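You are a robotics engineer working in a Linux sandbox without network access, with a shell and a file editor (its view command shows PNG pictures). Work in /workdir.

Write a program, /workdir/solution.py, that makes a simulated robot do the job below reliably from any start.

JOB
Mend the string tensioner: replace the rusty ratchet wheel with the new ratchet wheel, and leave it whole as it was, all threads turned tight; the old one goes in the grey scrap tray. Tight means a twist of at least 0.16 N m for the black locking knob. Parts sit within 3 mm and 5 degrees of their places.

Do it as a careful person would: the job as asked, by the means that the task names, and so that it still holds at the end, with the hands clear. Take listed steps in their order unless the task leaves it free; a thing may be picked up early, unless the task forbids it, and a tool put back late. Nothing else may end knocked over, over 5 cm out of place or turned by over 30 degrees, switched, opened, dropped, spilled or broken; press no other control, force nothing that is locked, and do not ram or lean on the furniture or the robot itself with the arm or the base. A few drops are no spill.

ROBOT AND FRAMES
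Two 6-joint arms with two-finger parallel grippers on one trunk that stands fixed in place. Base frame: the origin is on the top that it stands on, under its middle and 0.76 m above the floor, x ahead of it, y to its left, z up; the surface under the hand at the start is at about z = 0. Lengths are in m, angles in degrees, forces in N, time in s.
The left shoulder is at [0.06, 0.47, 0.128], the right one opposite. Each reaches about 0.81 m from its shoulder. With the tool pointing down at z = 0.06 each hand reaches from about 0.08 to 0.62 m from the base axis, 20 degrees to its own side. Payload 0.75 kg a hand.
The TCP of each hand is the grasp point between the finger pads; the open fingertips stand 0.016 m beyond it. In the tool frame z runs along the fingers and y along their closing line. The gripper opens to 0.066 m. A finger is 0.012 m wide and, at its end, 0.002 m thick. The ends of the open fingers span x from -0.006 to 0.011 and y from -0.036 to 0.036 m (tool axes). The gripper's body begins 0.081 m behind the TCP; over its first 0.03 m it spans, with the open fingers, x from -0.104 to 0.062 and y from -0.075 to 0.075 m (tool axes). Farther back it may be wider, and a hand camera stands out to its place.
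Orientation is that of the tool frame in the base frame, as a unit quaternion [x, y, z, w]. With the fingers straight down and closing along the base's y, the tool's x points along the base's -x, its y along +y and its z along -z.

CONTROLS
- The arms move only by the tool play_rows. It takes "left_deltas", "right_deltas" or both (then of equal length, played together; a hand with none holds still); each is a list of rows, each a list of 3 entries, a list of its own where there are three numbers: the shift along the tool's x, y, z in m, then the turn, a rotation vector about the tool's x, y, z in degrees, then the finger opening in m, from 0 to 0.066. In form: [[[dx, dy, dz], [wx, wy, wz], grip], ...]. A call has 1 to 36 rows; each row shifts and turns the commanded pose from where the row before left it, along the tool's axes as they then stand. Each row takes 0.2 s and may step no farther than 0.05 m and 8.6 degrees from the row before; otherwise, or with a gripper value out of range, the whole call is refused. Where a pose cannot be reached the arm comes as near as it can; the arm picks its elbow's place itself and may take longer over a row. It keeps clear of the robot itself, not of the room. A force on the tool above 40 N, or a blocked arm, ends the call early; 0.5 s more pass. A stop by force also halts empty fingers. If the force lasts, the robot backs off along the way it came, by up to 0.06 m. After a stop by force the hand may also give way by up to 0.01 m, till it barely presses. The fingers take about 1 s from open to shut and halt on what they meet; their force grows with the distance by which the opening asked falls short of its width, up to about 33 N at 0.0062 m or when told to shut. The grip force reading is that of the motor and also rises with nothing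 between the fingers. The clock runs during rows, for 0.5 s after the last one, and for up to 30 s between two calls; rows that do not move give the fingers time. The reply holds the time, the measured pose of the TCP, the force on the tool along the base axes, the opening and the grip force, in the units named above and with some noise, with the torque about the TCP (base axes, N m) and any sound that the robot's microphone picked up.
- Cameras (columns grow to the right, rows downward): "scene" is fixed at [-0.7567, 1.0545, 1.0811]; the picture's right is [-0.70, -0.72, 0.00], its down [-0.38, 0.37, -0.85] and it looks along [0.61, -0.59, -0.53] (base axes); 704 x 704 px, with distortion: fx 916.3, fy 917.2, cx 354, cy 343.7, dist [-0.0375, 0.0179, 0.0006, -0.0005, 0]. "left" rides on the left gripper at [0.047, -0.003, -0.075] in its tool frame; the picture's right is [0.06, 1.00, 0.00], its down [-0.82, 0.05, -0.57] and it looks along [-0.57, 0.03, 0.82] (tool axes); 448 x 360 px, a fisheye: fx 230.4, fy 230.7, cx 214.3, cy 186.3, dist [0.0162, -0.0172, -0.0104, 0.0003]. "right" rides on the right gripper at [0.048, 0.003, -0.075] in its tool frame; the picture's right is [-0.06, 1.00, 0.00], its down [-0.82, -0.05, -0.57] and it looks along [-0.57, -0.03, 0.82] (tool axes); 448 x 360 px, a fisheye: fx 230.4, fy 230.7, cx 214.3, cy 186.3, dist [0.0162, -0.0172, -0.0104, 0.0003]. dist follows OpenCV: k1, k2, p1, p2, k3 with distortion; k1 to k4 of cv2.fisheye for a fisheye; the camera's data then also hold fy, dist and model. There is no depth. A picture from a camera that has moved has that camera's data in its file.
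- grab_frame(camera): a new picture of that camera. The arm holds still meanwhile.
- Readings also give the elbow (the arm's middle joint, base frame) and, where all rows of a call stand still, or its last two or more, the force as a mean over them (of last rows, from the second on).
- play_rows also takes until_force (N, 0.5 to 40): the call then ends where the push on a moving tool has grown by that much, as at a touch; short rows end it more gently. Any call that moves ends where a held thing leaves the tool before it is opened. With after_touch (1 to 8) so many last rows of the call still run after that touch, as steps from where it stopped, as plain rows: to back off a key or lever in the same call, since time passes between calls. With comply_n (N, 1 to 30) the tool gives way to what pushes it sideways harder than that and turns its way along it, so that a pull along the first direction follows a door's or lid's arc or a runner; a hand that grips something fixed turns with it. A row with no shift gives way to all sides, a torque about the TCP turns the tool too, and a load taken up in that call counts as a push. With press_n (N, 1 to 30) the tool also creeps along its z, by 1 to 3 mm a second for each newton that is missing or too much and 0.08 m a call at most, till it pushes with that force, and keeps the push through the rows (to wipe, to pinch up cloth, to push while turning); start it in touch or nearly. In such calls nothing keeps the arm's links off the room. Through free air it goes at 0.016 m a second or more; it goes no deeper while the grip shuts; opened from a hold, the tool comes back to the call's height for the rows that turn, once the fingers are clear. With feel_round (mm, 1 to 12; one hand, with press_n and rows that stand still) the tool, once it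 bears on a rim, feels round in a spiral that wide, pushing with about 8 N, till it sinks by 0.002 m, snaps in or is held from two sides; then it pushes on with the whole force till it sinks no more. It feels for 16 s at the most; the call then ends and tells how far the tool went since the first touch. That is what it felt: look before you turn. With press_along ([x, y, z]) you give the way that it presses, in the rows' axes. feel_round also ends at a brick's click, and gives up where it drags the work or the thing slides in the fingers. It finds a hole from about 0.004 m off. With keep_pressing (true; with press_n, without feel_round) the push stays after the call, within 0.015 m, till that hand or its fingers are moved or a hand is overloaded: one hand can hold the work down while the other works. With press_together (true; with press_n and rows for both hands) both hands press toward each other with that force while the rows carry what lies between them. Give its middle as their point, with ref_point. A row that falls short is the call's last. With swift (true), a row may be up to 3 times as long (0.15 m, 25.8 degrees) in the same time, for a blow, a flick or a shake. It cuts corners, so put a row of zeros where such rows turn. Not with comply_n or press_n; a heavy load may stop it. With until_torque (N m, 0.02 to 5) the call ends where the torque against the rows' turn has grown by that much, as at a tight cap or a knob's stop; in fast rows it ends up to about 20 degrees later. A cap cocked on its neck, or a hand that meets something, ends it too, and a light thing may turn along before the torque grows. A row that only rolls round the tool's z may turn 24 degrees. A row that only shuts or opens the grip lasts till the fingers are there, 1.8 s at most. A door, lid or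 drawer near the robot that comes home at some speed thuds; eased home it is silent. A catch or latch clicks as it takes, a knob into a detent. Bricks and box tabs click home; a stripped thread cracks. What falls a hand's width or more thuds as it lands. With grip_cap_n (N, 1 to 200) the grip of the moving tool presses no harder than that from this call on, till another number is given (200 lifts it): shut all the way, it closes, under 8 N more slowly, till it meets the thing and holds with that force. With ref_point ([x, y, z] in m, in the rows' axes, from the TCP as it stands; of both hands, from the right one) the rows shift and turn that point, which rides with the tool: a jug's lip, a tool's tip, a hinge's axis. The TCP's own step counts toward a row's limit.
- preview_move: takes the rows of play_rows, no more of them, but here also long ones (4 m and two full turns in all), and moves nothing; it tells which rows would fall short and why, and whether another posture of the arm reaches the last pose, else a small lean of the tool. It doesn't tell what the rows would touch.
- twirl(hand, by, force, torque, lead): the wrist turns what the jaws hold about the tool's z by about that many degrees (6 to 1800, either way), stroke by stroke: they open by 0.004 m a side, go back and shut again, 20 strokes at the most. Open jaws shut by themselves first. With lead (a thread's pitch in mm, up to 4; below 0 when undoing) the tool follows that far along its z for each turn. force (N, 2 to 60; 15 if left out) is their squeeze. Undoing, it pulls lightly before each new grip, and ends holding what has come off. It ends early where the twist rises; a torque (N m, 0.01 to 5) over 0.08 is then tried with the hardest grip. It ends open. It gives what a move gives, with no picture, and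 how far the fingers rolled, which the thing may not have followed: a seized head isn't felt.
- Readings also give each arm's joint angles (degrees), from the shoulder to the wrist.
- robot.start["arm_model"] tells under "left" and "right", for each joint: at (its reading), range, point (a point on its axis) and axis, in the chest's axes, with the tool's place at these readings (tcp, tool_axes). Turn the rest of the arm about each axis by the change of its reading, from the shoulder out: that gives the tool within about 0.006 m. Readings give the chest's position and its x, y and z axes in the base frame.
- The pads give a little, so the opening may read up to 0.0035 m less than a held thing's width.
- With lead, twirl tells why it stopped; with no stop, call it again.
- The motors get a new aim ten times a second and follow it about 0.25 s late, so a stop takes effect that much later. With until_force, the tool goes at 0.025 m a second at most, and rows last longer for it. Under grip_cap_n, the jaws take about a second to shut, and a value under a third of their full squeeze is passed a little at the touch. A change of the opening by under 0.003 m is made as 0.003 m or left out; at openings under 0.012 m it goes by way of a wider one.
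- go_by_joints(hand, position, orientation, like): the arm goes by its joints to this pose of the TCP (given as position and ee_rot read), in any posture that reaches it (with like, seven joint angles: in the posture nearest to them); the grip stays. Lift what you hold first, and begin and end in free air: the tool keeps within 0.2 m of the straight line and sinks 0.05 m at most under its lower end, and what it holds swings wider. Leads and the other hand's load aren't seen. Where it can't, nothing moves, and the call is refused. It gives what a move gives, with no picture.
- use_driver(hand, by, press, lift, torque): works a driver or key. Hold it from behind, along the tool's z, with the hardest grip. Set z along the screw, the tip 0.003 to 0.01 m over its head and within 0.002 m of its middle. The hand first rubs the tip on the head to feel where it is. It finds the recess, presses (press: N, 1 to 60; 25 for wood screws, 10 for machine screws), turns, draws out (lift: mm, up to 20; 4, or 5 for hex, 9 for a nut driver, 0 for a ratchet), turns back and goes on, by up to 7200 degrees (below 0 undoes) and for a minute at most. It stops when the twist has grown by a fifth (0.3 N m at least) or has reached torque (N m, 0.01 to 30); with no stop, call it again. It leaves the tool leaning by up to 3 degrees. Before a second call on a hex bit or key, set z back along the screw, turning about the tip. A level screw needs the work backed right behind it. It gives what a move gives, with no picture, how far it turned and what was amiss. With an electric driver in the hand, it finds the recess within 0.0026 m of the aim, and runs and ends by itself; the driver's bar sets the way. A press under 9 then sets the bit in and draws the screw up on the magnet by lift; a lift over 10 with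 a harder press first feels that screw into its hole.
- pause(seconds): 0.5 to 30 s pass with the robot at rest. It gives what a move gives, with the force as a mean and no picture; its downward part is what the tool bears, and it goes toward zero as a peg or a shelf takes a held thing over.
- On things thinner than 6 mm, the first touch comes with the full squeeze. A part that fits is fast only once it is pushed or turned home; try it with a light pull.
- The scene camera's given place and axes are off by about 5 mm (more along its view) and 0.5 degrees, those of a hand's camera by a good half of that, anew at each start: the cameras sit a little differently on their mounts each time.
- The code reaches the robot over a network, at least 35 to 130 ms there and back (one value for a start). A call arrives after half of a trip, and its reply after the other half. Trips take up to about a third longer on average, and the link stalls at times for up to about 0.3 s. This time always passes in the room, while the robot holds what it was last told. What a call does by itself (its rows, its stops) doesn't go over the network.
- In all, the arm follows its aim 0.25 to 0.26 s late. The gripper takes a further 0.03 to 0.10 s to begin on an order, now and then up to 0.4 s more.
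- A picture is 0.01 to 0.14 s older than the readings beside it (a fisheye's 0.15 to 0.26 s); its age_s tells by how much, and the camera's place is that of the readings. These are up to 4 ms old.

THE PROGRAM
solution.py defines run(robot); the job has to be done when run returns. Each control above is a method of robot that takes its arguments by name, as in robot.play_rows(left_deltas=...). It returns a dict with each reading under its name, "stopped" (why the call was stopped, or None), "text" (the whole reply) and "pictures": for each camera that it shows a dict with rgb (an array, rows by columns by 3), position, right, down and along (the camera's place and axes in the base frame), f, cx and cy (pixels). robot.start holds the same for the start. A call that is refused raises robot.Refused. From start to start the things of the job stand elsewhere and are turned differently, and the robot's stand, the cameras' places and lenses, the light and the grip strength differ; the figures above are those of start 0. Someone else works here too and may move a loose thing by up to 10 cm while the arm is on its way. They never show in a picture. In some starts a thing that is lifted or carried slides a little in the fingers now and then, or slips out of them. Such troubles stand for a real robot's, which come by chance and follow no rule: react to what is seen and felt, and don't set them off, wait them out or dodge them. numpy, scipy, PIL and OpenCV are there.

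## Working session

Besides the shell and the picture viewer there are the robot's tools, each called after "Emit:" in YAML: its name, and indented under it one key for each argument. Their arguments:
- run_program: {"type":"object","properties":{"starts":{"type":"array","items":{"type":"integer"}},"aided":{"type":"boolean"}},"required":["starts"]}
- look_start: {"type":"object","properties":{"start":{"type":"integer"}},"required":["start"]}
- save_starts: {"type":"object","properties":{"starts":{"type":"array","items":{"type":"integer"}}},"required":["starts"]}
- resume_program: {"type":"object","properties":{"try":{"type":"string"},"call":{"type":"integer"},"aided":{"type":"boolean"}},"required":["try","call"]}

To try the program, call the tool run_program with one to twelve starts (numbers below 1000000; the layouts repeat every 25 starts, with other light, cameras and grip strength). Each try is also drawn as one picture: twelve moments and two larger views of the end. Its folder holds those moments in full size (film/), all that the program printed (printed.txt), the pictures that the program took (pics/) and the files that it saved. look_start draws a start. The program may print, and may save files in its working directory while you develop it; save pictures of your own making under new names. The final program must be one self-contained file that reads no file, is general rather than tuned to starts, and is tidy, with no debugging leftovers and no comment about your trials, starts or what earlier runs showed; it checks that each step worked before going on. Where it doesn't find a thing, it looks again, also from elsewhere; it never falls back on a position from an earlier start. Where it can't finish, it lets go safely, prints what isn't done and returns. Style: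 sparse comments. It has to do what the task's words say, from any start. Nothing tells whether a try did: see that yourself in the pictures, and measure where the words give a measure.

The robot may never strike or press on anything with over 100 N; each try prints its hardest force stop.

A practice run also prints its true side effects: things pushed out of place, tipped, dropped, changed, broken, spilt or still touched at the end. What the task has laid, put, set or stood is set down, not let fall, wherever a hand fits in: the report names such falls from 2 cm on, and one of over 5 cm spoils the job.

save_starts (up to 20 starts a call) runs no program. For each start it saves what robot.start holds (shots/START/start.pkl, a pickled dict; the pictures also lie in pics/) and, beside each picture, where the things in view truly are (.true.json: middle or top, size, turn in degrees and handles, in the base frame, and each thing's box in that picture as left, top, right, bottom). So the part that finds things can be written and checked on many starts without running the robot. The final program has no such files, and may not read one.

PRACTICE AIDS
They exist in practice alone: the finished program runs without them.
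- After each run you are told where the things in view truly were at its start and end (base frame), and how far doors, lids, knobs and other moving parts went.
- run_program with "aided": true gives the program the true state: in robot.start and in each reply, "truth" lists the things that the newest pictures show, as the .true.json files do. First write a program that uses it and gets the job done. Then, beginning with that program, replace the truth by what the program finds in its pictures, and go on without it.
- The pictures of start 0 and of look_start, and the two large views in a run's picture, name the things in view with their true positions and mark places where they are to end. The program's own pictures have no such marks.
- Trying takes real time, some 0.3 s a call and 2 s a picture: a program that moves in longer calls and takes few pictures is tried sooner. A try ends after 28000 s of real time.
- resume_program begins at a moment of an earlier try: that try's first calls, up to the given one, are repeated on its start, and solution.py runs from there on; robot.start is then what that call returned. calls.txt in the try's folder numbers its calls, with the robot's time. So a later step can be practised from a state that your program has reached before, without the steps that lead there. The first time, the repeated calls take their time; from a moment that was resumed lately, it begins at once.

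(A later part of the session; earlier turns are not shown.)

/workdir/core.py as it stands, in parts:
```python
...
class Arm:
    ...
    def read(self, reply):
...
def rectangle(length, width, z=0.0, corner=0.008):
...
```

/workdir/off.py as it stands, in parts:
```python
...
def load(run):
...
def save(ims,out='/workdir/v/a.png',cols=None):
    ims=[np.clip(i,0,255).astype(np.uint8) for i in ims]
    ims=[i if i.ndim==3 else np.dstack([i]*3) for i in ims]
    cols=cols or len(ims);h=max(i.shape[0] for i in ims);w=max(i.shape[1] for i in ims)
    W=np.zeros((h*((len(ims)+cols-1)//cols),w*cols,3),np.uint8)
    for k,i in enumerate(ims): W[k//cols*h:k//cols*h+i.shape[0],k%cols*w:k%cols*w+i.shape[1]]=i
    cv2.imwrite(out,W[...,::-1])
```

```bash
cd /workdir && cat src/b_view.py && cat src/c_edges.py && cat src/z_dev.py && cat off.py && cat sheet.py
```

```text
def given_pose(picture):
    axes = np.array([picture["right"], picture["down"], picture["along"]]).T
    return rot(rotvec(axes)), np.array(picture["position"], float)


class Grid:
    """A level raster: columns run along x, rows along y."""

    def __init__(self, low, high, cell):
        self.low, self.cell = np.array(low, float), cell
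        self.x, self.y = np.meshgrid(np.arange(low[0], high[0], cell, dtype=np.float32),
                                     np.arange(low[1], high[1], cell, dtype=np.float32))

    def points(self, z):
        return np.dstack([self.x, self.y, np.full_like(self.x, z)])

    def place(self, cells):
        return self.low + self.cell * np.asarray(cells, float)

    def cells(self, xy):
        return (np.asarray(xy)[..., :2] - self.low) / self.cell


TABLE = Grid((-0.05, -0.6), (0.6, 0.55), 0.001)


class View:
    """A hand camera's picture with its true pose."""

    def __init__(self, picture, arm):
        self.arm, self.width = arm, arm.width
        self.rgb = np.asarray(picture["rgb"], np.float32)
        self.gray = cv2.cvtColor(self.rgb, cv2.COLOR_RGB2GRAY)
        self.tone = np.sqrt(self.rgb * (100 / max(np.median(self.gray), 10)) + 8)
        self.f = np.array([picture["f"], picture["fy"]], np.float32)
        self.c = np.array([picture["cx"], picture["cy"]], np.float32)
        self.k = [float(k) for k in picture["dist"]]
        R, t = given_pose(picture)
        tool = R @ arm.eye_R.T
        self.q = arm.ik(t - tool @ arm.eye_t, tool, arm.q)
        self.place(arm.errors)
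        self.free = self.clear_of_fingers()

    def pose(self, errors):
        p, R = self.arm.fk(self.q + np.r_[0.0, errors[:5]])
        return R @ rot(errors[8:]) @ self.arm.eye_R, p + R @ (self.arm.eye_t + errors[5:8]), p, R

    def place(self, errors):
        self.R, self.t, self.tool_p, self.tool_R = self.pose(errors)

    def bent(self, angle):
        a2, k = angle * angle, self.k
        return 1 + a2 * (k[0] + a2 * (k[1] + a2 * (k[2] + a2 * k[3])))

    def project(self, points):
        points = np.asarray(points)
        c = (points - self.t.astype(points.dtype)) @ self.R.astype(points.dtype)
        r = np.hypot(c[..., 0], c[..., 1]) + 1e-9
        angle = np.arctan2(r, c[..., 2])
        pixels = c[..., :2] * (angle * self.bent(angle) / r)[..., None] * self.f + self.c
        return np.where((angle < 1.25)[..., None], pixels, -99)

    def rays(self, pixels):
        a = (np.asarray(pixels, float) - self.c) / self.f
        d = np.linalg.norm(a, axis=-1) + 1e-12
        angle = d.copy()
        for _ in range(8):
            angle = d / self.bent(angle)
        return np.concatenate([a * (np.sin(angle) / d)[..., None], np.cos(angle)[..., None]], -1) @ self.R.T

    def on_level(self, pixels, z):
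        rays = self.rays(pixels)
        return self.t + rays * ((z - self.t[2]) / rays[..., 2:])

    def sample(self, image, points, how=cv2.INTER_LINEAR):
        u = self.project(points).astype(np.float32)
        return cv2.remap(image, u[..., 0], u[..., 1], how)

    def clear_of_fingers(self):
        free = np.zeros(self.gray.shape, np.uint8)
        cv2.circle(free, tuple(int(c) for c in self.c), 245, 1, -1)
        half = self.width / 2
        for side in (-1, 1):
            finger = np.array([[x, side * (half + y), z] for x, y, z in (
                (0.012, -0.002, 0.019), (0.012, 0.006, 0.019), (-0.008, -0.002, 0.019), (-0.008, 0.006, 0.019),
                (0.014, -0.002, -0.04), (0.014, 0.03, -0.03), (0.014, 0.045, -0.05), (-0.03, -0.002, -0.07),
                (0.005, -0.002, -0.07), (-0.01, 0.05, -0.07))])
            pixels = self.project(self.tool_p + finger @ self.tool_R.T)
            corner = [[free.shape[1] * (side > 0), y] for y in (170, free.shape[0])]
            hull = cv2.convexHull(np.vstack([pixels[pixels[:, 0] != -99], corner]).astype(np.int32))
            cv2.fillConvexPoly(free, hull, 0)
        return free

    def flatten(self):
        """Lays the picture on the table, with even contrast."""
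        points = TABLE.points(0.0)
        near = np.hypot(TABLE.x - self.t[0], TABLE.y - self.t[1]) < 1.5 * self.t[2]
        seen = ((self.sample(self.free, points, cv2.INTER_NEAREST) > 0) & near).astype(np.float32)
        gray = cv2.GaussianBlur(self.sample(self.gray, points), (0, 0), 0.8)
        weight = cv2.blur(seen, (25, 25)) + 1e-3
        gray = (gray - cv2.blur(gray * seen, (25, 25)) / weight) * seen
        gray /= np.sqrt(np.abs(cv2.blur(gray * gray, (25, 25))) / weight + 25)
        self.flat = np.clip(128 + 50 * gray, 0, 255).astype(np.uint8)
        self.flat_seen = cv2.erode(seen.astype(np.uint8), np.ones((17, 17), np.uint8))


def shared_rays(a, b, levels):
    """Rays, in camera axes, to spots of the cloth that two views both show."""
    both = a.flat_seen & b.flat_seen
    if both.sum() < 3000:
        return None
    here = cv2.goodFeaturesToTrack(a.flat, 200, 0.15, 8, mask=both, blockSize=9)
    if here is None:
        return None
    there, found, unlike = cv2.calcOpticalFlowPyrLK(a.flat, b.flat, here, None, winSize=(17, 17), maxLevel=levels)
    good = (found[:, 0] > 0) & (unlike[:, 0] < 14)
    if good.sum() < 20:
        return None
    here, there = here[good, 0], there[good, 0]
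    _, flat = cv2.findHomography(here, there, cv2.RANSAC, 1.0)
    if flat is None or flat.sum() < 20:
        return None
    return [unit(np.c_[TABLE.place(c[flat[:, 0] > 0]), np.zeros(flat.sum())] - v.t) @ v.R
            for c, v in ((here, a), (there, b))]


def table_misses(pose_a, rays_a, pose_b, rays_b):
    """How far apart matched rays meet the table, as an angle."""
    spots, reach = [], []
    for (R, t), rays in ((pose_a, rays_a), (pose_b, rays_b)):
        rays = rays @ R.T
        reach.append(-t[2] / rays[:, 2:])
        spots.append(t[:2] + rays[:, :2] * reach[-1])
    return ((spots[0] - spots[1]) / np.hypot(*reach)).ravel()


def calibrate(arm, views):
    """Finds the joint offsets and camera mount with which all views agree on the cloth."""
    spread = np.r_[np.radians([0.3, 0.3, 3, 3, 3]), [0.003] * 3, np.radians([0.3] * 3)]
    for levels in (3, 2, 0):
        for view in views:
            view.flatten()
        pairs = [(i, j, shared_rays(views[i], views[j], levels)) for i in range(len(views)) for j in range(i)]
        pairs = [pair for pair in pairs if pair[2]]
        if len(pairs) < len(views) - 1:
            return False

        def misses(x):
            poses = [view.pose(x * spread)[:2] for view in views]
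            e = np.concatenate([table_misses(poses[i], a, poses[j], b) for i, j, (a, b) in pairs]) / 0.002
            return np.r_[e / (1 + e * e) ** 0.25, x]

        fit = least_squares(misses, arm.errors / spread, max_nfev=25)
        arm.errors = fit.x * spread
        for view in views:
            view.place(arm.errors)
    arm.read(arm.reply)
    arm.fit = (len(pairs), np.median(np.abs(fit.fun)))
    return np.median(np.abs(fit.fun)) < 0.6


def ring(radius, z=0.0, n=72):
    """An outline: points about an upright axis, with their outward normals."""
    a = (np.arange(n) + 0.5) * 2 * np.pi / n
    normals = np.c_[np.cos(a), np.sin(a), np.zeros(n)]
    return normals * radius + UP * z, normals


def rectangle(length, width, z=0.0, corner=0.008):
    points, normals = [], []
    for axis, half, span in ((0, length / 2, width / 2), (1, width / 2, length / 2)):
        for side in (-1, 1):
            for along in np.arange(corner - span, span - corner + 1e-6, 0.002):
                points.append(np.r_[np.roll([side * half, along], axis), z])
                normals.append(np.r_[np.roll([side, 0.0], axis), 0.0])
    return np.array(points), np.array(normals)


def level_edges(view, grid, z):
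    """Edge directions (as doubled angles) of a picture laid on the level z, and where it shows that level."""
    points = grid.points(z)
    seen = view.sample(view.free, points, cv2.INTER_NEAREST) > 0
    seen &= np.hypot(grid.x - view.t[0], grid.y - view.t[1]) < 1.7 * (view.t[2] - z)
    seen = cv2.erode(seen.astype(np.uint8), np.ones((3, 3), np.uint8)).astype(np.float32)
    image = cv2.GaussianBlur(view.sample(view.tone, points), (0, 0), 0.7)
    gx, gy = (cv2.Sobel(image, cv2.CV_32F, 1 - k, k, scale=0.125) for k in (0, 1))
    power = (gx * gx + gy * gy).sum(2)
    scale = seen / (power + cv2.blur(power, (5, 5)) + 0.02) * 1.6
    return (gx * gx - gy * gy).sum(2) * scale, 2 * (gx * gy).sum(2) * scale, seen


def outline_votes(edges, grid, outline, yaw=0.0):
    """For each cell as the outline's middle: the share of it that edges bear out, and the share in sight."""
    points, normals = (a @ rot(UP * yaw).T for a in outline)
    cells = points[:, :2] / grid.cell
    half = int(np.abs(cells).max()) + 2
    low = np.floor(cells).astype(int)
    weights = (normals[:, 0] ** 2 - normals[:, 1] ** 2, 2 * normals[:, 0] * normals[:, 1], np.ones(len(cells)))
    maps = []
    for image, weight in zip(edges, weights):
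        kernel = np.zeros((2 * half + 1, 2 * half + 1), np.float32)
        for corner in ((0, 0), (0, 1), (1, 0), (1, 1)):
            share = np.prod(1 - np.abs(low + corner - cells), axis=1)
            np.add.at(kernel, (half + low[:, 1] + corner[1], half + low[:, 0] + corner[0]), weight * share)
        maps.append(cv2.filter2D(image, -1, kernel / len(cells), borderType=cv2.BORDER_CONSTANT))
    return maps[0] + maps[1], maps[2]


def peaks(score, grid, count=5, apart=0.015):
    score, found = score.copy(), []
    for _ in range(count):
        row, column = np.unravel_index(np.argmax(score), score.shape)
        found.append((grid.place([column, row]), float(score[row, column])))
        cv2.circle(score, (int(column), int(row)), int(apart / grid.cell), -9.0, -1)
    return found


import pickle, time, traceback
np.set_printoptions(precision=2, suppress=True, linewidth=200)
class Spy:
    def __init__(s, robot):
        s._r = robot; s.log = []; s.start = robot.start; s.Refused = robot.Refused; s.n = 0; s.truth = {}
        s.note(robot.start)
    def note(s, r):
        for x in r.get('truth', []) or []: s.truth[x['name']] = x
    def __getattr__(s, name):
        f = getattr(s._r, name)
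        def g(**k):
            r = f(**k); s.n += 1
            s.log.append((name, k, r)); s.note(r)
            return r
        return g
def run(robot):
    spy = Spy(robot)
    try:
        test(spy)
    except Exception:
        traceback.print_exc(file=__import__('sys').stdout)
    finally:
        pickle.dump((robot.start, spy.log), open('log.pkl', 'wb'))
        pickle.dump(Arm.record, open('rec.pkl', 'wb'))
import pickle,glob,numpy as np,cv2,time
from core import *
np.set_printoptions(precision=2,suppress=True,linewidth=200)
class Fake:
    def __init__(s,st): s.start=st
def load(run):
    d=glob.glob(f'/workdir/runs/{run}*')[0]
    st,log=pickle.load(open(d+'/log.pkl','rb'))
    arms={h:Arm(Fake(st),h) for h in ('left','right')}
    V=[];truth={}
    for n,(name,k,r) in enumerate(log):
        for x in r.get('truth',[]) or []: truth[x['name']]=x
        if 'time' in r:
            for a in arms.values(): a.read(r)
        if name=='grab_frame' and k['camera']!='scene':
            v=View(r['pictures'][k['camera']],arms[k['camera']]);v.n=n+1;v.truth=dict(truth);V.append(v)
    return arms,V,st,log
def save(ims,out='/workdir/v/a.png',cols=None):
    ims=[np.clip(i,0,255).astype(np.uint8) for i in ims]
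    ims=[i if i.ndim==3 else np.dstack([i]*3) for i in ims]
    cols=cols or len(ims);h=max(i.shape[0] for i in ims);w=max(i.shape[1] for i in ims)
    W=np.zeros((h*((len(ims)+cols-1)//cols),w*cols,3),np.uint8)
    for k,i in enumerate(ims): W[k//cols*h:k//cols*h+i.shape[0],k%cols*w:k%cols*w+i.shape[1]]=i
    cv2.imwrite(out,W[...,::-1])
import sys,glob,os
from PIL import Image, ImageDraw
def sheet(files,out='v/a.png',cols=3,crop=None,scale=1.0):
    ims=[]
    for f in files:
        im=Image.open(f).convert('RGB')
        if crop: im=im.crop(crop)
        im=im.resize((int(im.width*scale),int(im.height*scale)),Image.LANCZOS)
        ImageDraw.Draw(im).text((3,3),os.path.basename(f)[:-4],fill='yellow'); ims.append(im)
    w,h=ims[0].size
    W=Image.new('RGB',(w*min(cols,len(ims)),h*((len(ims)+cols-1)//cols)))
    for i,im in enumerate(ims): W.paste(im.resize((w,h)),((i%cols)*w,(i//cols)*h))
    W.save(out)
if __name__=='__main__':
    run=glob.glob('runs/'+sys.argv[1]+'*')[0]
    fs=sorted(f for f in glob.glob(run+'/pics/*.png') if 'scene' not in f and '000_' not in f)
    sel=eval('fs'+sys.argv[2]) if sys.argv[2][0]=='[' else [glob.glob(run+'/pics/%03d_*.png'%int(n))[0] for n in sys.argv[2].split(',')]
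    sheet(sel,cols=int(sys.argv[3]) if len(sys.argv)>3 else 3,scale=float(sys.argv[4]) if len(sys.argv)>4 else 1,crop=eval(sys.argv[5]) if len(sys.argv)>5 else None)
```

```bash
cd /workdir && for f in src/t*.py; do echo "#### $f"; cat $f; done; ls runs; ls runs/009_start9
```

```text
#### src/t1.py

def test(robot):
    L, A = Arm(robot, 'left'), Arm(robot, 'right')
    L.go([0.25, 0.42, 0.28], pointing_down(0), step=0.045)
    c = np.array(robot.truth['black locking knob']['centre'])
    views = []
    print(robot.preview_move(right_deltas=[[[0,0,0],[0,0,0],0.066]])['text'][:600])
    for p, y in (([0.28, -0.33, 0.24], 0), ([0.2, -0.27, 0.16], 45), ([0.31, -0.19, 0.2], -45), ([0.19, -0.15, 0.24], 0), ([0.24, -0.08, 0.2], 45), ([0.22, -0.03, 0.21], -40), (at(c, 0.18), 0)):
        R = pointing_down(A.heading(p) + np.radians(y))
        A.go(p, R, rest=3, step=0.04)
        print('miss', (A.p - p) * 1000, np.degrees(A.q - A.last[2]), A.last[0])
        views.append(A.look())
    t = time.time()
    print(calibrate(A, views), A.fit, np.degrees(A.errors[:5]), A.errors[5:8] * 1000, np.degrees(A.errors[8:]), time.time() - t)
    R = pointing_down(A.heading(c))
    for z in (0.16, 0.135, 0.13):
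        for k in range(3):
            A.go(at(c, z), R)
            print('miss', (A.p - at(c, z)) * 1000, np.degrees(A.q - A.last[2]), A.last[0])
        A.look()
    print(np.degrees(A.lag_bias))
    A.set_grip(0.042)
    for i in range(5):
        r = A.read(robot.twirl(hand='right', by=-360, force=15, lead=-1.5))
        print(r['text'].split('chest axes')[1][50:], A.p * 1000, A.width, np.degrees(A.q))
        A.look()
        print(robot.truth['black locking knob'], robot.truth['tensioner base'])
        if A.width < 0.036: break
#### src/t2.py

def test(robot):
    L, A = Arm(robot, 'left'), Arm(robot, 'right')
    c = np.array([0.36,-0.12,0.14])
    R = pointing_down(A.heading(c))
    A.learning = False
    A.go(c+UP*0.08, R, step=0.04)
    A.go(c, R, step=0.04)
    q = A.ik(c, R, A.q)
    r = A.read(robot.go_by_joints(hand='right', position=c.tolist(), orientation=Rotation.from_matrix(R).as_quat().tolist()))
    A.command = q.copy()
    out = []
    def step(d, rest=2):
        A.play([A.command + np.radians(d)] * (1 + rest))
        out.append((A.command.copy(), A.q.copy(), A.reply))
    step(np.zeros(6))
    step(np.array([1, 2.5, 1.5, 1, 1, 1.]))
    for i in range(12): step(np.ones(6) * 0.06)
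    for i in range(14): step(-np.array([0.08, 0.25, 0.12, 0.08, 0.08, 0.08]))
    for i in range(3): step(-np.ones(6) * 0.3)
    for i in range(2): step(np.zeros(6))
    pickle.dump(out, open('steps.pkl', 'wb'))
#### src/t3.py

def test(robot):
    L, A = Arm(robot, 'left'), Arm(robot, 'right')
    A.errors = np.r_[np.radians([0.06,0.35,-0.75,-2.53,1.78]), np.array([3.03,1.35,-4.76])/1000, 0,0,0]
    A.read(A.reply)
    c = np.array([0.2394,-0.0531])
    def T(n):
        A.look(); x = robot.truth[n]; return x['centre'], x['yaw'], x['tilt']
    def st(tag): print(tag, robot.n, 't', A.reply['time'], A.p*1000, np.degrees(A.R[:2,2]), 'w %.1f' % (A.width*1000), A.reply['right_grip_force'], A.force, A.reply['right_ft_torque'][2], A.reply['stopped'], A.reply['text'].split('chest axes')[1][54:].strip())
    R = pointing_down(A.heading(c))
    A.go(at(c, 0.2), R, step=0.04)
    A.go(at(c, 0.16), R)
    A.learning = False
    A.roll(np.radians(165) - A.q[5]); st('rolled')
    R = pointing_down(A.heading(c) - np.radians(165))
    A.grip = 0.046
    A.go(at(c, 0.134), R, step=0.01); st('down')
    A.look()
    z = 0.134
    for i in range(13):
        A.set_grip(0.0, rest=1, grip_cap_n=20); st('grip')
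        A.roll(np.radians(-330)); st('turned')
        print(T('black locking knob'), robot.truth['tensioner base']['centre'], robot.truth['tensioner base']['yaw'])
        z += 0.00115
        if i >= 5:
            z0 = A.p[2]
            keep = A.command.copy()
            A.go(A.p + UP*0.004, A.R, step=0.002); st('pull')
            k = T('black locking knob'); print(k)
            if k[0][2] > 0.1215 + (i+1)*0.00115 + 0.0015: break
            A.play([keep]*2)
        A.set_grip(0.046, rest=0)
        A.roll(np.radians(330))
        if abs(A.p[2]-z) > 0.002 or np.hypot(*(A.p[:2]-c)) > 0.0012:
            A.go(at(c, z), R); st('fix')
    A.go(at(c, 0.18), A.R); st('up')
    print(T('black locking knob'))
    A.go(at(c+[0,-0.06], 0.2), pointing_down(A.heading(c)))
    print(T('black locking knob'))
    robot.grab_frame(camera='scene')
    pickle.dump((A.command, A.lag_bias), open('state.pkl','wb'))
#### src/t4.py

def test(robot):
    print(list(robot.start))
    robot.start = pickle.load(open('/workdir/runs/008_start9/log.pkl','rb'))[0]
    A = Arm(robot, 'right')
    A.errors = np.r_[np.radians([0.06,0.35,-0.75,-2.53,1.78]), np.array([3.03,1.35,-4.76])/1000, 0,0,0]
    A.read(robot.pause(seconds=0.5)); A.grip = 0
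    A.command = A.q.copy(); A.sync(); A.learning = False
    c = np.array([0.2394,-0.0531])
    def T(n):
        A.look(); x = robot.truth[n]; return x['centre'], x['yaw'], x['tilt']
    def st(tag): print(tag, robot.n, 't', A.reply['time'], A.p*1000, np.degrees(A.R[:2,2]), 'w %.1f' % (A.width*1000), A.reply['right_grip_force'], A.force, A.reply['stopped'] or '', A.reply['text'].split('chest axes')[1][62:].strip())
    R = pointing_down(A.heading(c))
    k = np.array([0.14,-0.24]); Rk = pointing_down(A.heading(k))
    A.follow([(at(k,0.17),Rk),(at(k,0.04),Rk)]); st('over')
    A.go(at(k,0.0255),Rk,step=0.005); st('down'); print(T('black locking knob'))
    A.set_grip(OPEN); A.go(at(k,0.07),Rk); print(T('black locking knob'))
    A.follow([(at(k,0.17),Rk),(at(c,0.17),R),(at(c,0.135),R)]); st('above'); A.look()
    A.go(at(c,0.108),R,step=0.01); st('at'); A.look()
    A.set_grip(0, grip_cap_n=15); st('grip'); A.look()
    held = A.p.copy()
    A.go(at(held,0.14),R,step=0.006); st('up'); print(T('red hand wheel'))
    rng = np.random.default_rng(1)
    for i in range(14):
        a = rng.uniform(0, 2*np.pi); d = (0,0.5,1,1.5,2,2.5,3)[i%7]*0.001*np.array([np.cos(a),np.sin(a)])
        h = A.heading(c); side = np.array([np.sin(h),-np.cos(h)])*0.006
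        A.follow([(at(c+d+side,0.15),R),(at(c+d,0.135),R)], step=0.008)
        p0 = A.p.copy(); f0 = A.force
        cmd = A.command.copy(); cmd[1] = A.q[1] - A.lag(A.q, np.ones(6))[1]
        A.play([cmd + np.radians([0,x,0,0,0,0]) for x in (0,0.4,0.8,1.2,1.5,1.5,1.5)])
        print(i, 'aim', d*1000, 'was', (p0-at(c,0.135))*1000, 'now', (A.p-at(c,0.135))*1000, A.force, T('red hand wheel'), A.reply['stopped'])
        A.go(at(A.p,0.142),R,step=0.008)
003_start0
004_start0
004_start4
004_start9
005_start9
006_start9
007_start9
008_start9
009_start9
calls.txt
film
film.png
log.pkl
pics
printed.txt
rec.pkl
solution.py
```

```bash
cd /workdir && cat runs/009_start9/printed.txt | head -40; cat runs/008_start9/printed.txt | head -50; python3 - <<'E'
import json
for s in (0,2,24):
    print(s, open(f'shots/{s}/pics/000_scene.true.json').read()[:2500])
E
```

```text
['stopped', 'text', 'time', 'left_position', 'left_ee_rot', 'left_wrist_force', 'left_mean force', 'left_ft_torque', 'left_gripper_width', 'left_grip_force', 'left_joint angles', 'left_elbow', 'right_position', 'right_ee_rot', 'right_wrist_force', 'right_mean force', 'right_ft_torque', 'right_gripper_width', 'right_grip_force', 'right_joint angles', 'right_elbow', "right joints allow a turn about the tool's z of", 'chest position', 'chest axes', 'truth', 'pictures', 'arm_model']
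over 3 t 101.3 [ 139.74 -239.02   41.18] [0.   0.13] w 33.0 18.9 [-0.02  0.82  3.47]  
down 4 t 103.2 [ 140.21 -239.37   27.11] [-0.02  0.03] w 33.0 19.1 [-0.76  0.33  5.92]  
([0.132, -0.24, 0.013], -72.0, 1)
([0.132, -0.24, 0.013], -72.0, 0)
above 9 t 111.6 [238.54 -52.34 136.57] [-0.09  0.14] w 66.0 0.1 [-0.35  0.86  3.48]  
at 11 t 113.3 [239.24 -53.32 109.91] [0.01 0.15] w 66.0 0.1 [0.1  1.58 3.5 ]  
grip 13 t 115.5 [239.55 -53.54 108.3 ] [ 0.1  -0.11] w 50.0 16.1 [-1.55 -2.26  2.69]  
up 15 t 117.8 [239.86 -53.36 140.12] [0.2  0.09] w 50.0 15.8 [ 0.09  0.73 -5.06]  
([0.231, -0.052, 0.13], -63.0, 0)
0 aim [-0. -0.] was [-0.02  0.01  1.09] now [ -0.5   -0.08 -10.05] [-1.91 -4.93 -0.43] ([0.23, -0.052, 0.115], -63.0, 1) None
1 aim [ 0.48 -0.15] was [0.15 0.34 0.49] now [  0.04   0.32 -10.49] [0.68 0.89 3.08] ([0.23, -0.052, 0.114], -63.0, 1) None
2 aim [0.62 0.79] was [1.05 0.51 1.4 ] now [ 0.81  0.37 -8.36] [0.66 0.52 3.23] ([0.231, -0.052, 0.116], -63.0, 1) None
3 aim [ 1.42 -0.48] was [3.53 0.56 4.42] now [ 0.97 -0.51 -8.55] [0.58 1.08 3.06] ([0.231, -0.053, 0.117], -65.0, 8) None
4 aim [-0.76  1.85] was [-0.76  1.66  0.91] now [ -0.22   1.39 -10.56] [-0.76 -5.66  2.27] ([0.23, -0.051, 0.115], -65.0, 8) None
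5 aim [-2.22  1.16] was [-1.39  1.12  1.87] now [-1.2   1.27 -9.23] [ 0.2  -2.59  4.13] ([0.229, -0.051, 0.116], -65.0, 8) None
6 aim [ 1.41 -2.65] was [ 2.61 -1.56  4.27] now [ 0.47 -0.96 -6.87] [0.3  0.91 2.59] ([0.231, -0.053, 0.119], -65.0, 8) None
7 aim [-0.  0.] was [-0.38  0.04  1.89] now [-0.44  0.86 -7.65] [0.31 0.04 2.84] ([0.23, -0.051, 0.118], -64.0, 8) None
8 aim [-0.48 -0.15] was [ 0.17 -0.03  2.02] now [-0.09  0.05 -9.35] [-0.83 -2.93  0.85] ([0.23, -0.052, 0.116], -64.0, 8) None
9 aim [0.99 0.17] was [0.76 0.87 2.31] now [ 0.25  0.77 -8.45] [-0.19 -1.37  1.65] ([0.23, -0.052, 0.117], -65.0, 8) None
10 aim [ 0.03 -1.5 ] was [ 0.66 -1.02  2.84] now [-0.01 -0.73 -7.91] [-0.99 -2.51  1.22] ([0.23, -0.053, 0.118], -65.0, 8) None
11 aim [-1.94 -0.47] was [-1.45  0.3   3.07] now [-1.18  0.2  -7.21] [ 0.04 -2.47  1.42] ([0.229, -0.052, 0.118], -65.0, 8) None
12 aim [-1.2   2.19] was [-0.73  2.35  4.13] now [-0.24  2.05 -5.  ] [ 0.81 -4.05  3.73] ([0.23, -0.05, 0.12], -65.0, 8) None
13 aim [ 0.72 -2.91] was [ 0.79 -1.2   3.7 ] now [ 0.24 -0.89 -8.85] [-0.13  0.06  3.28] ([0.23, -0.053, 0.117], -64.0, 8) None
rolled 3 t 6.8 [239.09 -53.47 154.69] [-0.06 -0.56] w 66.0 0.0 [1.9 2.5 3.5] 0.03 None 
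down 4 t 8.4 [239.04 -53.41 134.67] [-0.   0.1] w 46.1 0.0 [0.33 0.61 3.14] -0.01 None 
grip 6 t 10.2 [239.15 -53.45 134.38] [0.01 0.11] w 33.2 18.5 [0.28 1.18 7.46] -0.01 None 1.0]]
turned 7 t 13.8 [238.88 -53.43 135.18] [0.01 0.2 ] w 33.2 18.8 [-3.2 -5.7  6.2] -0.07 None 1.0]]
([0.23, -0.052, 0.121], -93.0, 0) [0.23, -0.052, 0.061] -63.0
grip 11 t 21.0 [239.15 -53.45 133.44] [-0.01  0.07] w 33.0 19.6 [-0.68 -0.9   3.51] -0.01 None 
turned 12 t 24.6 [239.06 -53.52 134.46] [-0.02  0.11] w 33.0 19.2 [ 0.5  4.3 12.1] -0.03 None 1.0]]
([0.23, -0.052, 0.122], -124.0, 0) [0.23, -0.052, 0.061] -63.0
fix 16 t 31.5 [240.02 -52.88 135.19] [0.13 0.11] w 46.1 0.1 [-3.53 -7.82 -2.97] 0.03 None 
grip 17 t 33.1 [239.15 -52.98 137.26] [-0.23 -0.01] w 33.2 18.4 [-3.94 -7.14 -0.83] 0.0 None 
turned 18 t 36.7 [239.26 -52.85 138.18] [-0.12 -0.12] w 33.2 18.1 [-2.3 -3.9  4.3] -0.06 None 
([0.23, -0.052, 0.124], -154.0, 0) [0.23, -0.052, 0.061] -63.0
grip 22 t 43.9 [239.36 -51.96 137.87] [-0.12  0.07] w 33.2 18.9 [-1.67 -2.87  1.9 ] 0.03 None 
turned 23 t 47.5 [240.16 -52.22 138.84] [0.07 0.04] w 33.0 18.6 [-3.5 -7.7  0.2] -0.04 None 
([0.23, -0.052, 0.125], 176.0, 0) [0.23, -0.052, 0.061] -63.0
fix 27 t 54.4 [237.97 -54.9  137.64] [-0.14 -0.49] w 46.1 0.1 [4.46 9.38 0.35] -0.01 None 
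grip 28 t 56.0 [238.9  -55.25 137.91] [ 0.   -0.48] w 33.2 18.7 [ 4.54  8.18 -0.44] 0.01 None 1.0]]
turned 29 t 59.6 [238.01 -54.81 138.84] [ 0.07 -0.23] w 33.2 17.8 [ 6.2 11.3  2.7] -0.05 None 
([0.23, -0.052, 0.126], 147.0, 0) [0.23, -0.052, 0.061] -63.0
fix 33 t 66.4 [240.57 -50.72 142.14] [0.35 0.68] w 46.1 0.1 [-3.83 -7.33 -2.15] 0.03 None 
grip 34 t 68.1 [239.61 -50.27 142.05] [0.07 0.76] w 33.0 19.0 [-3.17 -4.67  0.84] -0.02 None 
turned 35 t 71.7 [240.82 -51.3  142.83] [0.25 0.52] w 33.0 19.1 [-1.8 -3.5  4.9] -0.06 None 
([0.23, -0.052, 0.127], 116.0, 0) [0.23, -0.052, 0.061] -63.0
pull 37 t 73.4 [240.61 -51.78 144.86] [0.03 0.23] w 33.0 18.9 [ -2.64  -5.   -19.39] -0.07 None 1.0]]
([0.23, -0.052, 0.127], 116.0, 0)
fix 42 t 81.3 [241.34 -55.1  140.29] [ 0.56 -0.39] w 46.1 0.0 [4.43 9.13 0.05] 0.0 None 
grip 43 t 82.9 [238.91 -54.88 140.5 ] [ 0.4  -0.47] w 33.2 19.0 [ 3.7   9.39 -0.38] 0.0 None 1.0]]
turned 44 t 86.5 [238.24 -54.01 141.91] [ 0.48 -0.21] w 33.0 19.3 [ 0.4  4.8 -0.2] 0.02 None 
([0.23, -0.053, 0.128], 88.0, 1) [0.23, -0.052, 0.061] -63.0
pull 46 t 88.2 [238.27 -54.25 146.06] [ 0.39 -0.42] w 33.0 18.7 [-0.32  0.9  -5.28] -0.04 None 
([0.23, -0.053, 0.132], 88.0, 1)
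up 48 t 89.8 [238.88 -53.04 180.73] [ 0.41 -0.39] w 33.0 18.9 [ 0.09  1.59 -4.4 ] -0.01 None 
([0.231, -0.052, 0.167], 88.0, 1)
([0.229, -0.112, 0.185], -76.0, 1)
0 {"time_s": 0.0, "things": [{"name": "tensioner base", "centre": [0.29, -0.054, 0.061], "size": [0.19, 0.124, 0.121], "yaw": -76.0, "tilt": 0, "foot_top_z": [0.0, 0.121], "box": [347, 365, 445, 429]}, {"name": "new ratchet wheel", "centre": [0.217, 0.25, 0.016], "size": [0.052, 0.052, 0.015], "yaw": 8.0, "tilt": 0, "foot_top_z": [0.008, 0.023], "box": [294, 467, 324, 491]}, {"name": "brass drum half", "centre": [0.29, -0.054, 0.052], "size": [0.048, 0.048, 0.014], "yaw": -76.0, "tilt": 0, "foot_top_z": [0.045, 0.059], "box": [385, 375, 409, 387]}, {"name": "blue drum half", "centre": [0.29, -0.054, 0.066], "size": [0.048, 0.048, 0.014], "yaw": -76.0, "tilt": 0, "foot_top_z": [0.059, 0.073], "box": [385, 365, 409, 380]}, {"name": "white nylon collar", "centre": [0.29, -0.054, 0.081], "size": [0.026, 0.026, 0.016], "yaw": -76.0, "tilt": 0, "foot_top_z": [0.073, 0.089], "box": [391, 366, 404, 372]}, {"name": "red hand wheel", "centre": [0.29, -0.054, 0.098], "size": [0.052, 0.052, 0.018], "yaw": -76.0, "tilt": 0, "foot_top_z": [0.089, 0.107], "box": [384, 349, 411, 367]}, {"name": "black locking knob", "centre": [0.29, -0.054, 0.12], "size": [0.034, 0.034, 0.025], "yaw": -76.0, "tilt": 0, "foot_top_z": [0.108, 0.133], "box": [389, 339, 406, 356]}, {"name": "rusty ratchet wheel", "centre": [0.29, -0.054, 0.038], "size": [0.052, 0.052, 0.015], "yaw": -76.0, "tilt": 0, "foot_top_z": [0.03, 0.045], "box": [384, 380, 410, 394]}, {"name": "winder scrap", "top": [0.295, -0.33, 0.004], "size": [0.114, 0.094], "yaw": -114.0}, {"name": "string hook", "centre": [0.403, 0.603, 0.006], "size": [0.099, 0.015, 0.011], "yaw": 96.0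, "tilt": 0, "foot_top_z": [0.0, 0.011], "box": [57, 509, 107, 545]}, {"name": "stringing awl", "centre": [0.396, 0.667, 0.006], "size": [0.152, 0.013, 0.013], "yaw": 70.0, "tilt": 0, "foot_top_z": [0.0, 0.013], "box": [2, 532, 96, 564]}, {"name": "grey scrap tray", "centre": [0.295, -0.33, 0.016], "size": [0.12, 0.1, 0.032], "yaw": -114.0, "tilt": 0, "foot_top_z": [0.0, 0.032], "box": [448, 319, 516, 361]}, {"name": "purple racket string", "centre": [0.64, 0.457, 0.001], "corners": [[0.349, 0.369, 0.006], [0.631, 0.29, 0.001], [0.907, 0.623, 0.001], [0.626, 0.806, 0.0]], "top_z": 0.009, "box": [-11, 378, 213, 479]}, {"name": "spare part board", "centre": [0.244, 0.222, 0.01], "size": [0.09, 0.09, 0.02], "yaw": -98.0, "tilt": 0, "foot_top_z": [0.0, 0.02], "box": [277, 446, 345, 493]}, {"name": "torn-off packet strip", "centre": [0.614, 0.664, 0.0], "
2 {"time_s": 0.0, "things": [{"name": "tensioner base", "centre": [0.2, -0.021, 0.061], "size": [0.19, 0.124, 0.121], "yaw": -57.0, "tilt": 0, "foot_top_z": [0.0, 0.121], "box": [255, 396, 422, 507]}, {"name": "new ratchet wheel", "centre": [0.198, 0.234, 0.015], "size": [0.052, 0.052, 0.015], "yaw": 53.0, "tilt": 17, "foot_top_z": [-0.002, 0.031], "box": [195, 335, 233, 365]}, {"name": "brass drum half", "centre": [0.2, -0.021, 0.052], "size": [0.048, 0.048, 0.014], "yaw": -57.0, "tilt": 0, "foot_top_z": [0.045, 0.059], "box": [320, 430, 359, 451]}, {"name": "blue drum half", "centre": [0.2, -0.021, 0.066], "size": [0.048, 0.048, 0.014], "yaw": -57.0, "tilt": 0, "foot_top_z": [0.059, 0.073], "box": [319, 419, 359, 442]}, {"name": "white nylon collar", "centre": [0.2, -0.021, 0.081], "size": [0.026, 0.026, 0.016], "yaw": -57.0, "tilt": 0, "foot_top_z": [0.073, 0.089], "box": [331, 425, 348, 430]}, {"name": "red hand wheel",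 "centre": [0.2, -0.021, 0.098], "size": [0.052, 0.052, 0.018], "yaw": -57.0, "tilt": 0, "foot_top_z": [0.089, 0.107], "box": [316, 391, 361, 428]}, {"name": "black locking knob", "centre": [0.2, -0.021, 0.12], "size": [0.034, 0.034, 0.025], "yaw": -57.0, "tilt": 0, "foot_top_z": [0.108, 0.133], "box": [324, 379, 352, 410]}, {"name": "rusty ratchet wheel", "centre": [0.2, -0.021, 0.038], "size": [0.052, 0.052, 0.015], "yaw": -57.0, "tilt": 0, "foot_top_z": [0.03, 0.045], "box": [318, 434, 361, 460]}, {"name": "winder scrap", "top": [0.235, -0.272, 0.004], "size": [0.114, 0.094], "yaw": -56.0}, {"name": "grey scrap tray", "centre": [0.235, -0.272, 0.016], "size": [0.12, 0.1, 0.032], "yaw": -56.0, "tilt": 0, "foot_top_z": [0.0, 0.032], "box": [458, 506, 572, 611]}, {"name": "tensioner leaflet", "centre": [0.441, -0.108, 0.133], "size": [0.42, 0.193, 0.265], "yaw": -90.0, "tilt": 0, "foot_top_z": [0.0, 0.265], "box": [352, 151, 718, 530]}, {"name": "purple racket string", "centre": [0.54, 0.457, 0.001], "corners": [[0.249, 0.369, 0.006], [0.532, 0.29, 0.001], [0.807, 0.623, 0.001], [0.526, 0.805, 0.0]], "top_z": 0.009, "box": [178, 98, 398, 292]}, {"name": "string hook", "centre": [0.303, 0.603, 0.006], "size": [0.099, 0.015, 0.011], "yaw": 96.0, "tilt": 0, "foot_top_z": [0.0, 0.011], "box": [112, 201, 154, 227]}, {"name": "stringing awl", "centre": [0.296, 0.667, 0.006], "size": [0.152, 0.013, 0.013], "yaw": 70.0, "tilt": 0, "foot_top_z": [0.0, 0.013], "box": [98, 175, 122, 224]}, {"name": "torn-off packet strip", "centre": [0.515, 0.664, 0.
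24 {"time_s": 0.0, "things": [{"name": "tensioner base", "centre": [0.169, -0.111, 0.061], "size": [0.19, 0.124, 0.121], "yaw": -83.0, "tilt": 0, "foot_top_z": [0.0, 0.121], "box": [381, 358, 485, 459]}, {"name": "new ratchet wheel", "centre": [0.223, 0.224, 0.016], "size": [0.052, 0.052, 0.015], "yaw": -82.0, "tilt": 0, "foot_top_z": [0.008, 0.023], "box": [279, 500, 311, 531]}, {"name": "brass drum half", "centre": [0.169, -0.111, 0.052], "size": [0.048, 0.048, 0.014], "yaw": -83.0, "tilt": 0, "foot_top_z": [0.045, 0.059], "box": [422, 390, 449, 406]}, {"name": "blue drum half", "centre": [0.169, -0.111, 0.066], "size": [0.048, 0.048, 0.014], "yaw": -83.0, "tilt": 0, "foot_top_z": [0.059, 0.073], "box": [423, 383, 450, 400]}, {"name": "white nylon collar", "centre": [0.169, -0.111, 0.081], "size": [0.026, 0.026, 0.016], "yaw": -83.0, "tilt": 0, "foot_top_z": [0.073, 0.089]}, {"name": "red hand wheel", "centre": [0.169, -0.111, 0.098], "size": [0.052, 0.052, 0.018], "yaw": -83.0, "tilt": 0, "foot_top_z": [0.089, 0.107], "box": [423, 365, 452, 390]}, {"name": "black locking knob", "centre": [0.169, -0.111, 0.12], "size": [0.034, 0.034, 0.025], "yaw": -83.0, "tilt": 0, "foot_top_z": [0.108, 0.133], "box": [429, 359, 449, 380]}, {"name": "rusty ratchet wheel", "centre": [0.169, -0.111, 0.038], "size": [0.052, 0.052, 0.015], "yaw": -83.0, "tilt": 0, "foot_top_z": [0.03, 0.045], "box": [421, 393, 449, 412]}, {"name": "winder scrap", "top": [0.289, -0.325, 0.004], "size": [0.114, 0.094], "yaw": -80.0}, {"name": "string hook", "centre": [0.403, 0.603, 0.006], "size": [0.099, 0.015, 0.011], "yaw": 96.0, "tilt": 0, "foot_top_z": [0.0, 0.011], "box": [22, 596, 73, 653]}, {"name": "grey scrap tray", "centre": [0.289, -0.325, 0.016], "size": [0.12, 0.1, 0.032], "yaw": -80.0, "tilt":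 0, "foot_top_z": [0.0, 0.032], "box": [411, 279, 478, 341]}, {"name": "stringing awl", "centre": [0.396, 0.667, 0.006], "size": [0.152, 0.013, 0.013], "yaw": 70.0, "tilt": 0, "foot_top_z": [0.0, 0.013], "box": [-10, 632, 65, 675]}, {"name": "purple racket string", "centre": [0.64, 0.457, 0.001], "corners": [[0.349, 0.369, 0.006], [0.631, 0.29, 0.001], [0.907, 0.623, 0.001], [0.626, 0.806, 0.0]], "top_z": 0.009, "box": [-11, 402, 155, 533]}, {"name": "torn-off packet strip", "centre": [0.614, 0.664, 0.0], "corners": [[0.56, 0.67, 0.0], [0.663, 0.64, 0.0], [0.669, 0.658, 0.0], [0.565, 0.688, 0.0]], "top_z": 0.0, "own_corners": [[0.663, 0.64, 0.0], [0.669, 0.658, 0.0], [0.565, 0.688, 0.0], [0.5
```

View /workdir/runs/009_start9/film.png

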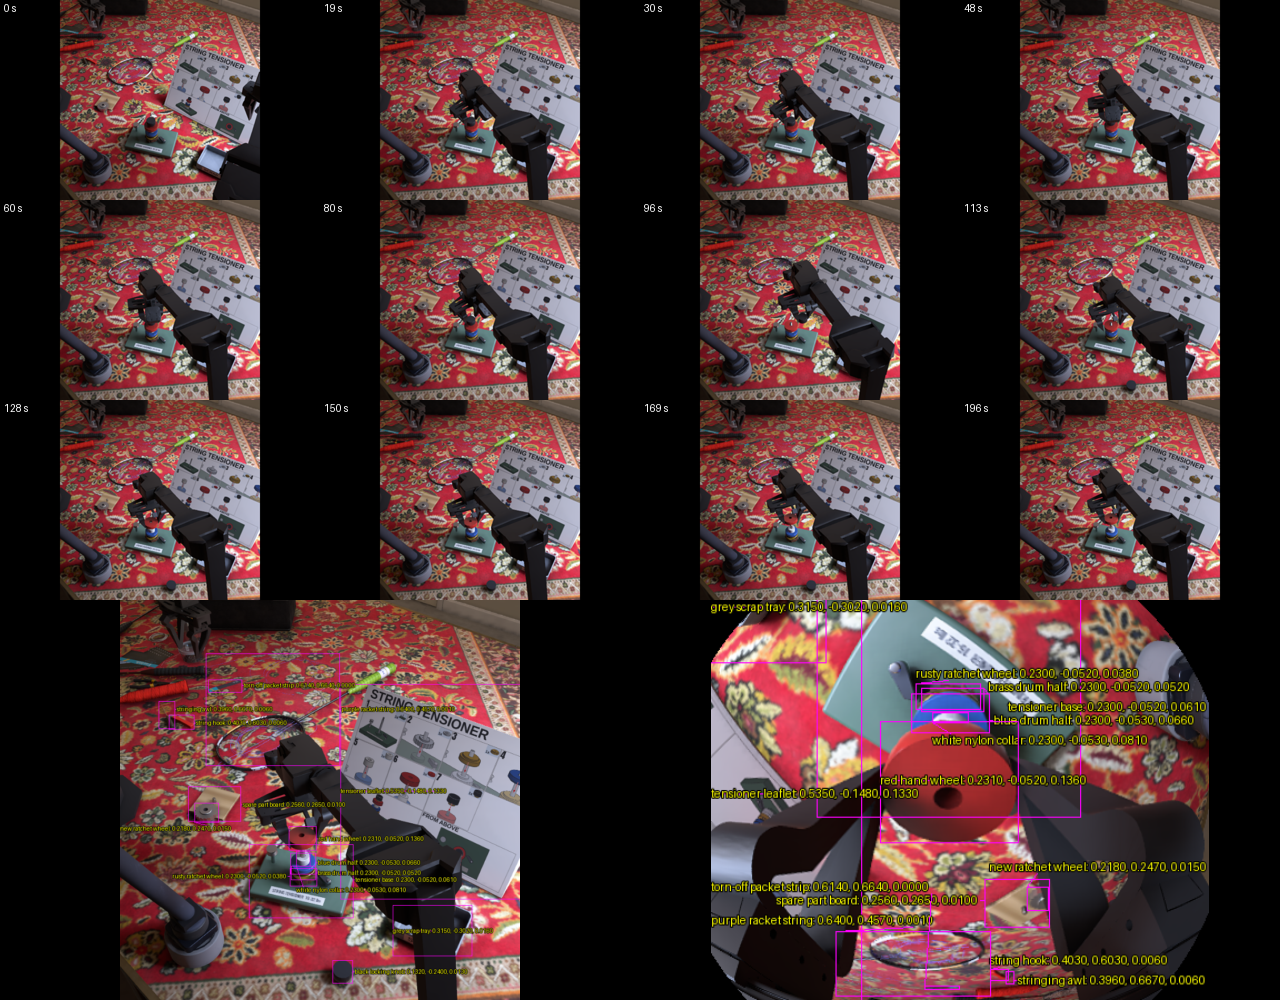

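```bash
cd /workdir && cat > an7.py <<'E'
import json,glob,numpy as np,cv2
from off import save
ims=[];names={}
for s in range(25):
    T={}
    for s2 in (s,s+25):
        for f in glob.glob(f'shots/{s2}/pics/*.true.json'):
            for x in json.load(open(f))['things']: T.setdefault(x['name'],x)
    im=np.full((200,320,3),255,np.uint8)
    P=lambda p:(int(160-p[1]*220),int(170-p[0]*220))
    for n,x in T.items():
        if 'size' in x and 'centre' in x:
            c=np.array(x['centre'][:2]);a=np.radians(x.get('yaw',0));R=np.array([[np.cos(a),-np.sin(a)],[np.sin(a),np.cos(a)]])
            pts=[P(c+R@(np.array(k)*x['size'][:2])/2) for k in((1,1),(1,-1),(-1,-1),(-1,1))]
            col={'tensioner base':(0,150,0),'grey scrap tray':(0,0,255),'new ratchet wheel':(255,0,0),'tensioner leaflet':(150,0,150)}.get(n,(90,90,90))
            cv2.polylines(im,[np.array(pts)],True,col,1)
            names.setdefault(n,[]).append(x['centre'])
        elif 'corners' in x:
            cv2.polylines(im,[np.array([P(c) for c in x['corners']])],True,(200,150,0),1); names.setdefault(n,[]).append(x['centre'])
    for p in((0,0),(0.06,0.47),(0.06,-0.47)): cv2.circle(im,P(p),9,(0,0,0),1)
    cv2.line(im,P((0.3,0.7)),P((0.3,-0.7)),(220,220,220),1)
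    cv2.putText(im,str(s),(3,14),0,0.5,(0,0,0));cv2.rectangle(im,(0,0),(319,199),(0,0,0),1)
    ims.append(im)
save(ims,cols=5)
for n,c in names.items(): c=np.array(c);print(n,len(c),c.min(0),c.max(0))
E
python3 an7.py
```

```text
tensioner base 25 [ 0.15 -0.14  0.06] [0.31 0.04 0.06]
new ratchet wheel 25 [0.12 0.14 0.01] [0.3  0.28 0.02]
brass drum half 25 [ 0.15 -0.14  0.05] [0.31 0.04 0.05]
blue drum half 25 [ 0.15 -0.14  0.07] [0.31 0.04 0.07]
white nylon collar 25 [ 0.15 -0.14  0.08] [0.31 0.04 0.08]
red hand wheel 25 [ 0.15 -0.14  0.1 ] [0.31 0.04 0.1 ]
black locking knob 25 [ 0.15 -0.14  0.12] [0.31 0.04 0.12]
rusty ratchet wheel 25 [ 0.15 -0.14  0.04] [0.31 0.04 0.04]
string hook 21 [0.25 0.55 0.01] [0.45 0.6  0.01]
stringing awl 21 [0.25 0.62 0.01] [0.45 0.67 0.01]
grey scrap tray 25 [ 0.16 -0.39  0.02] [ 0.37 -0.27  0.02]
purple racket string 18 [0.49 0.41 0.  ] [0.69 0.46 0.  ]
spare part board 20 [0.14 0.15 0.01] [0.31 0.28 0.01]
torn-off packet strip 17 [0.46 0.61 0.  ] [0.67 0.66 0.  ]
tensioner leaflet 22 [ 0.39 -0.21  0.13] [ 0.59 -0.03  0.13]
green-grip racket 1 [0.6  0.34 0.01] [0.6  0.34 0.01]
nail clipper 3 [0.41 0.72 0.01] [0.56 0.72 0.01]
```

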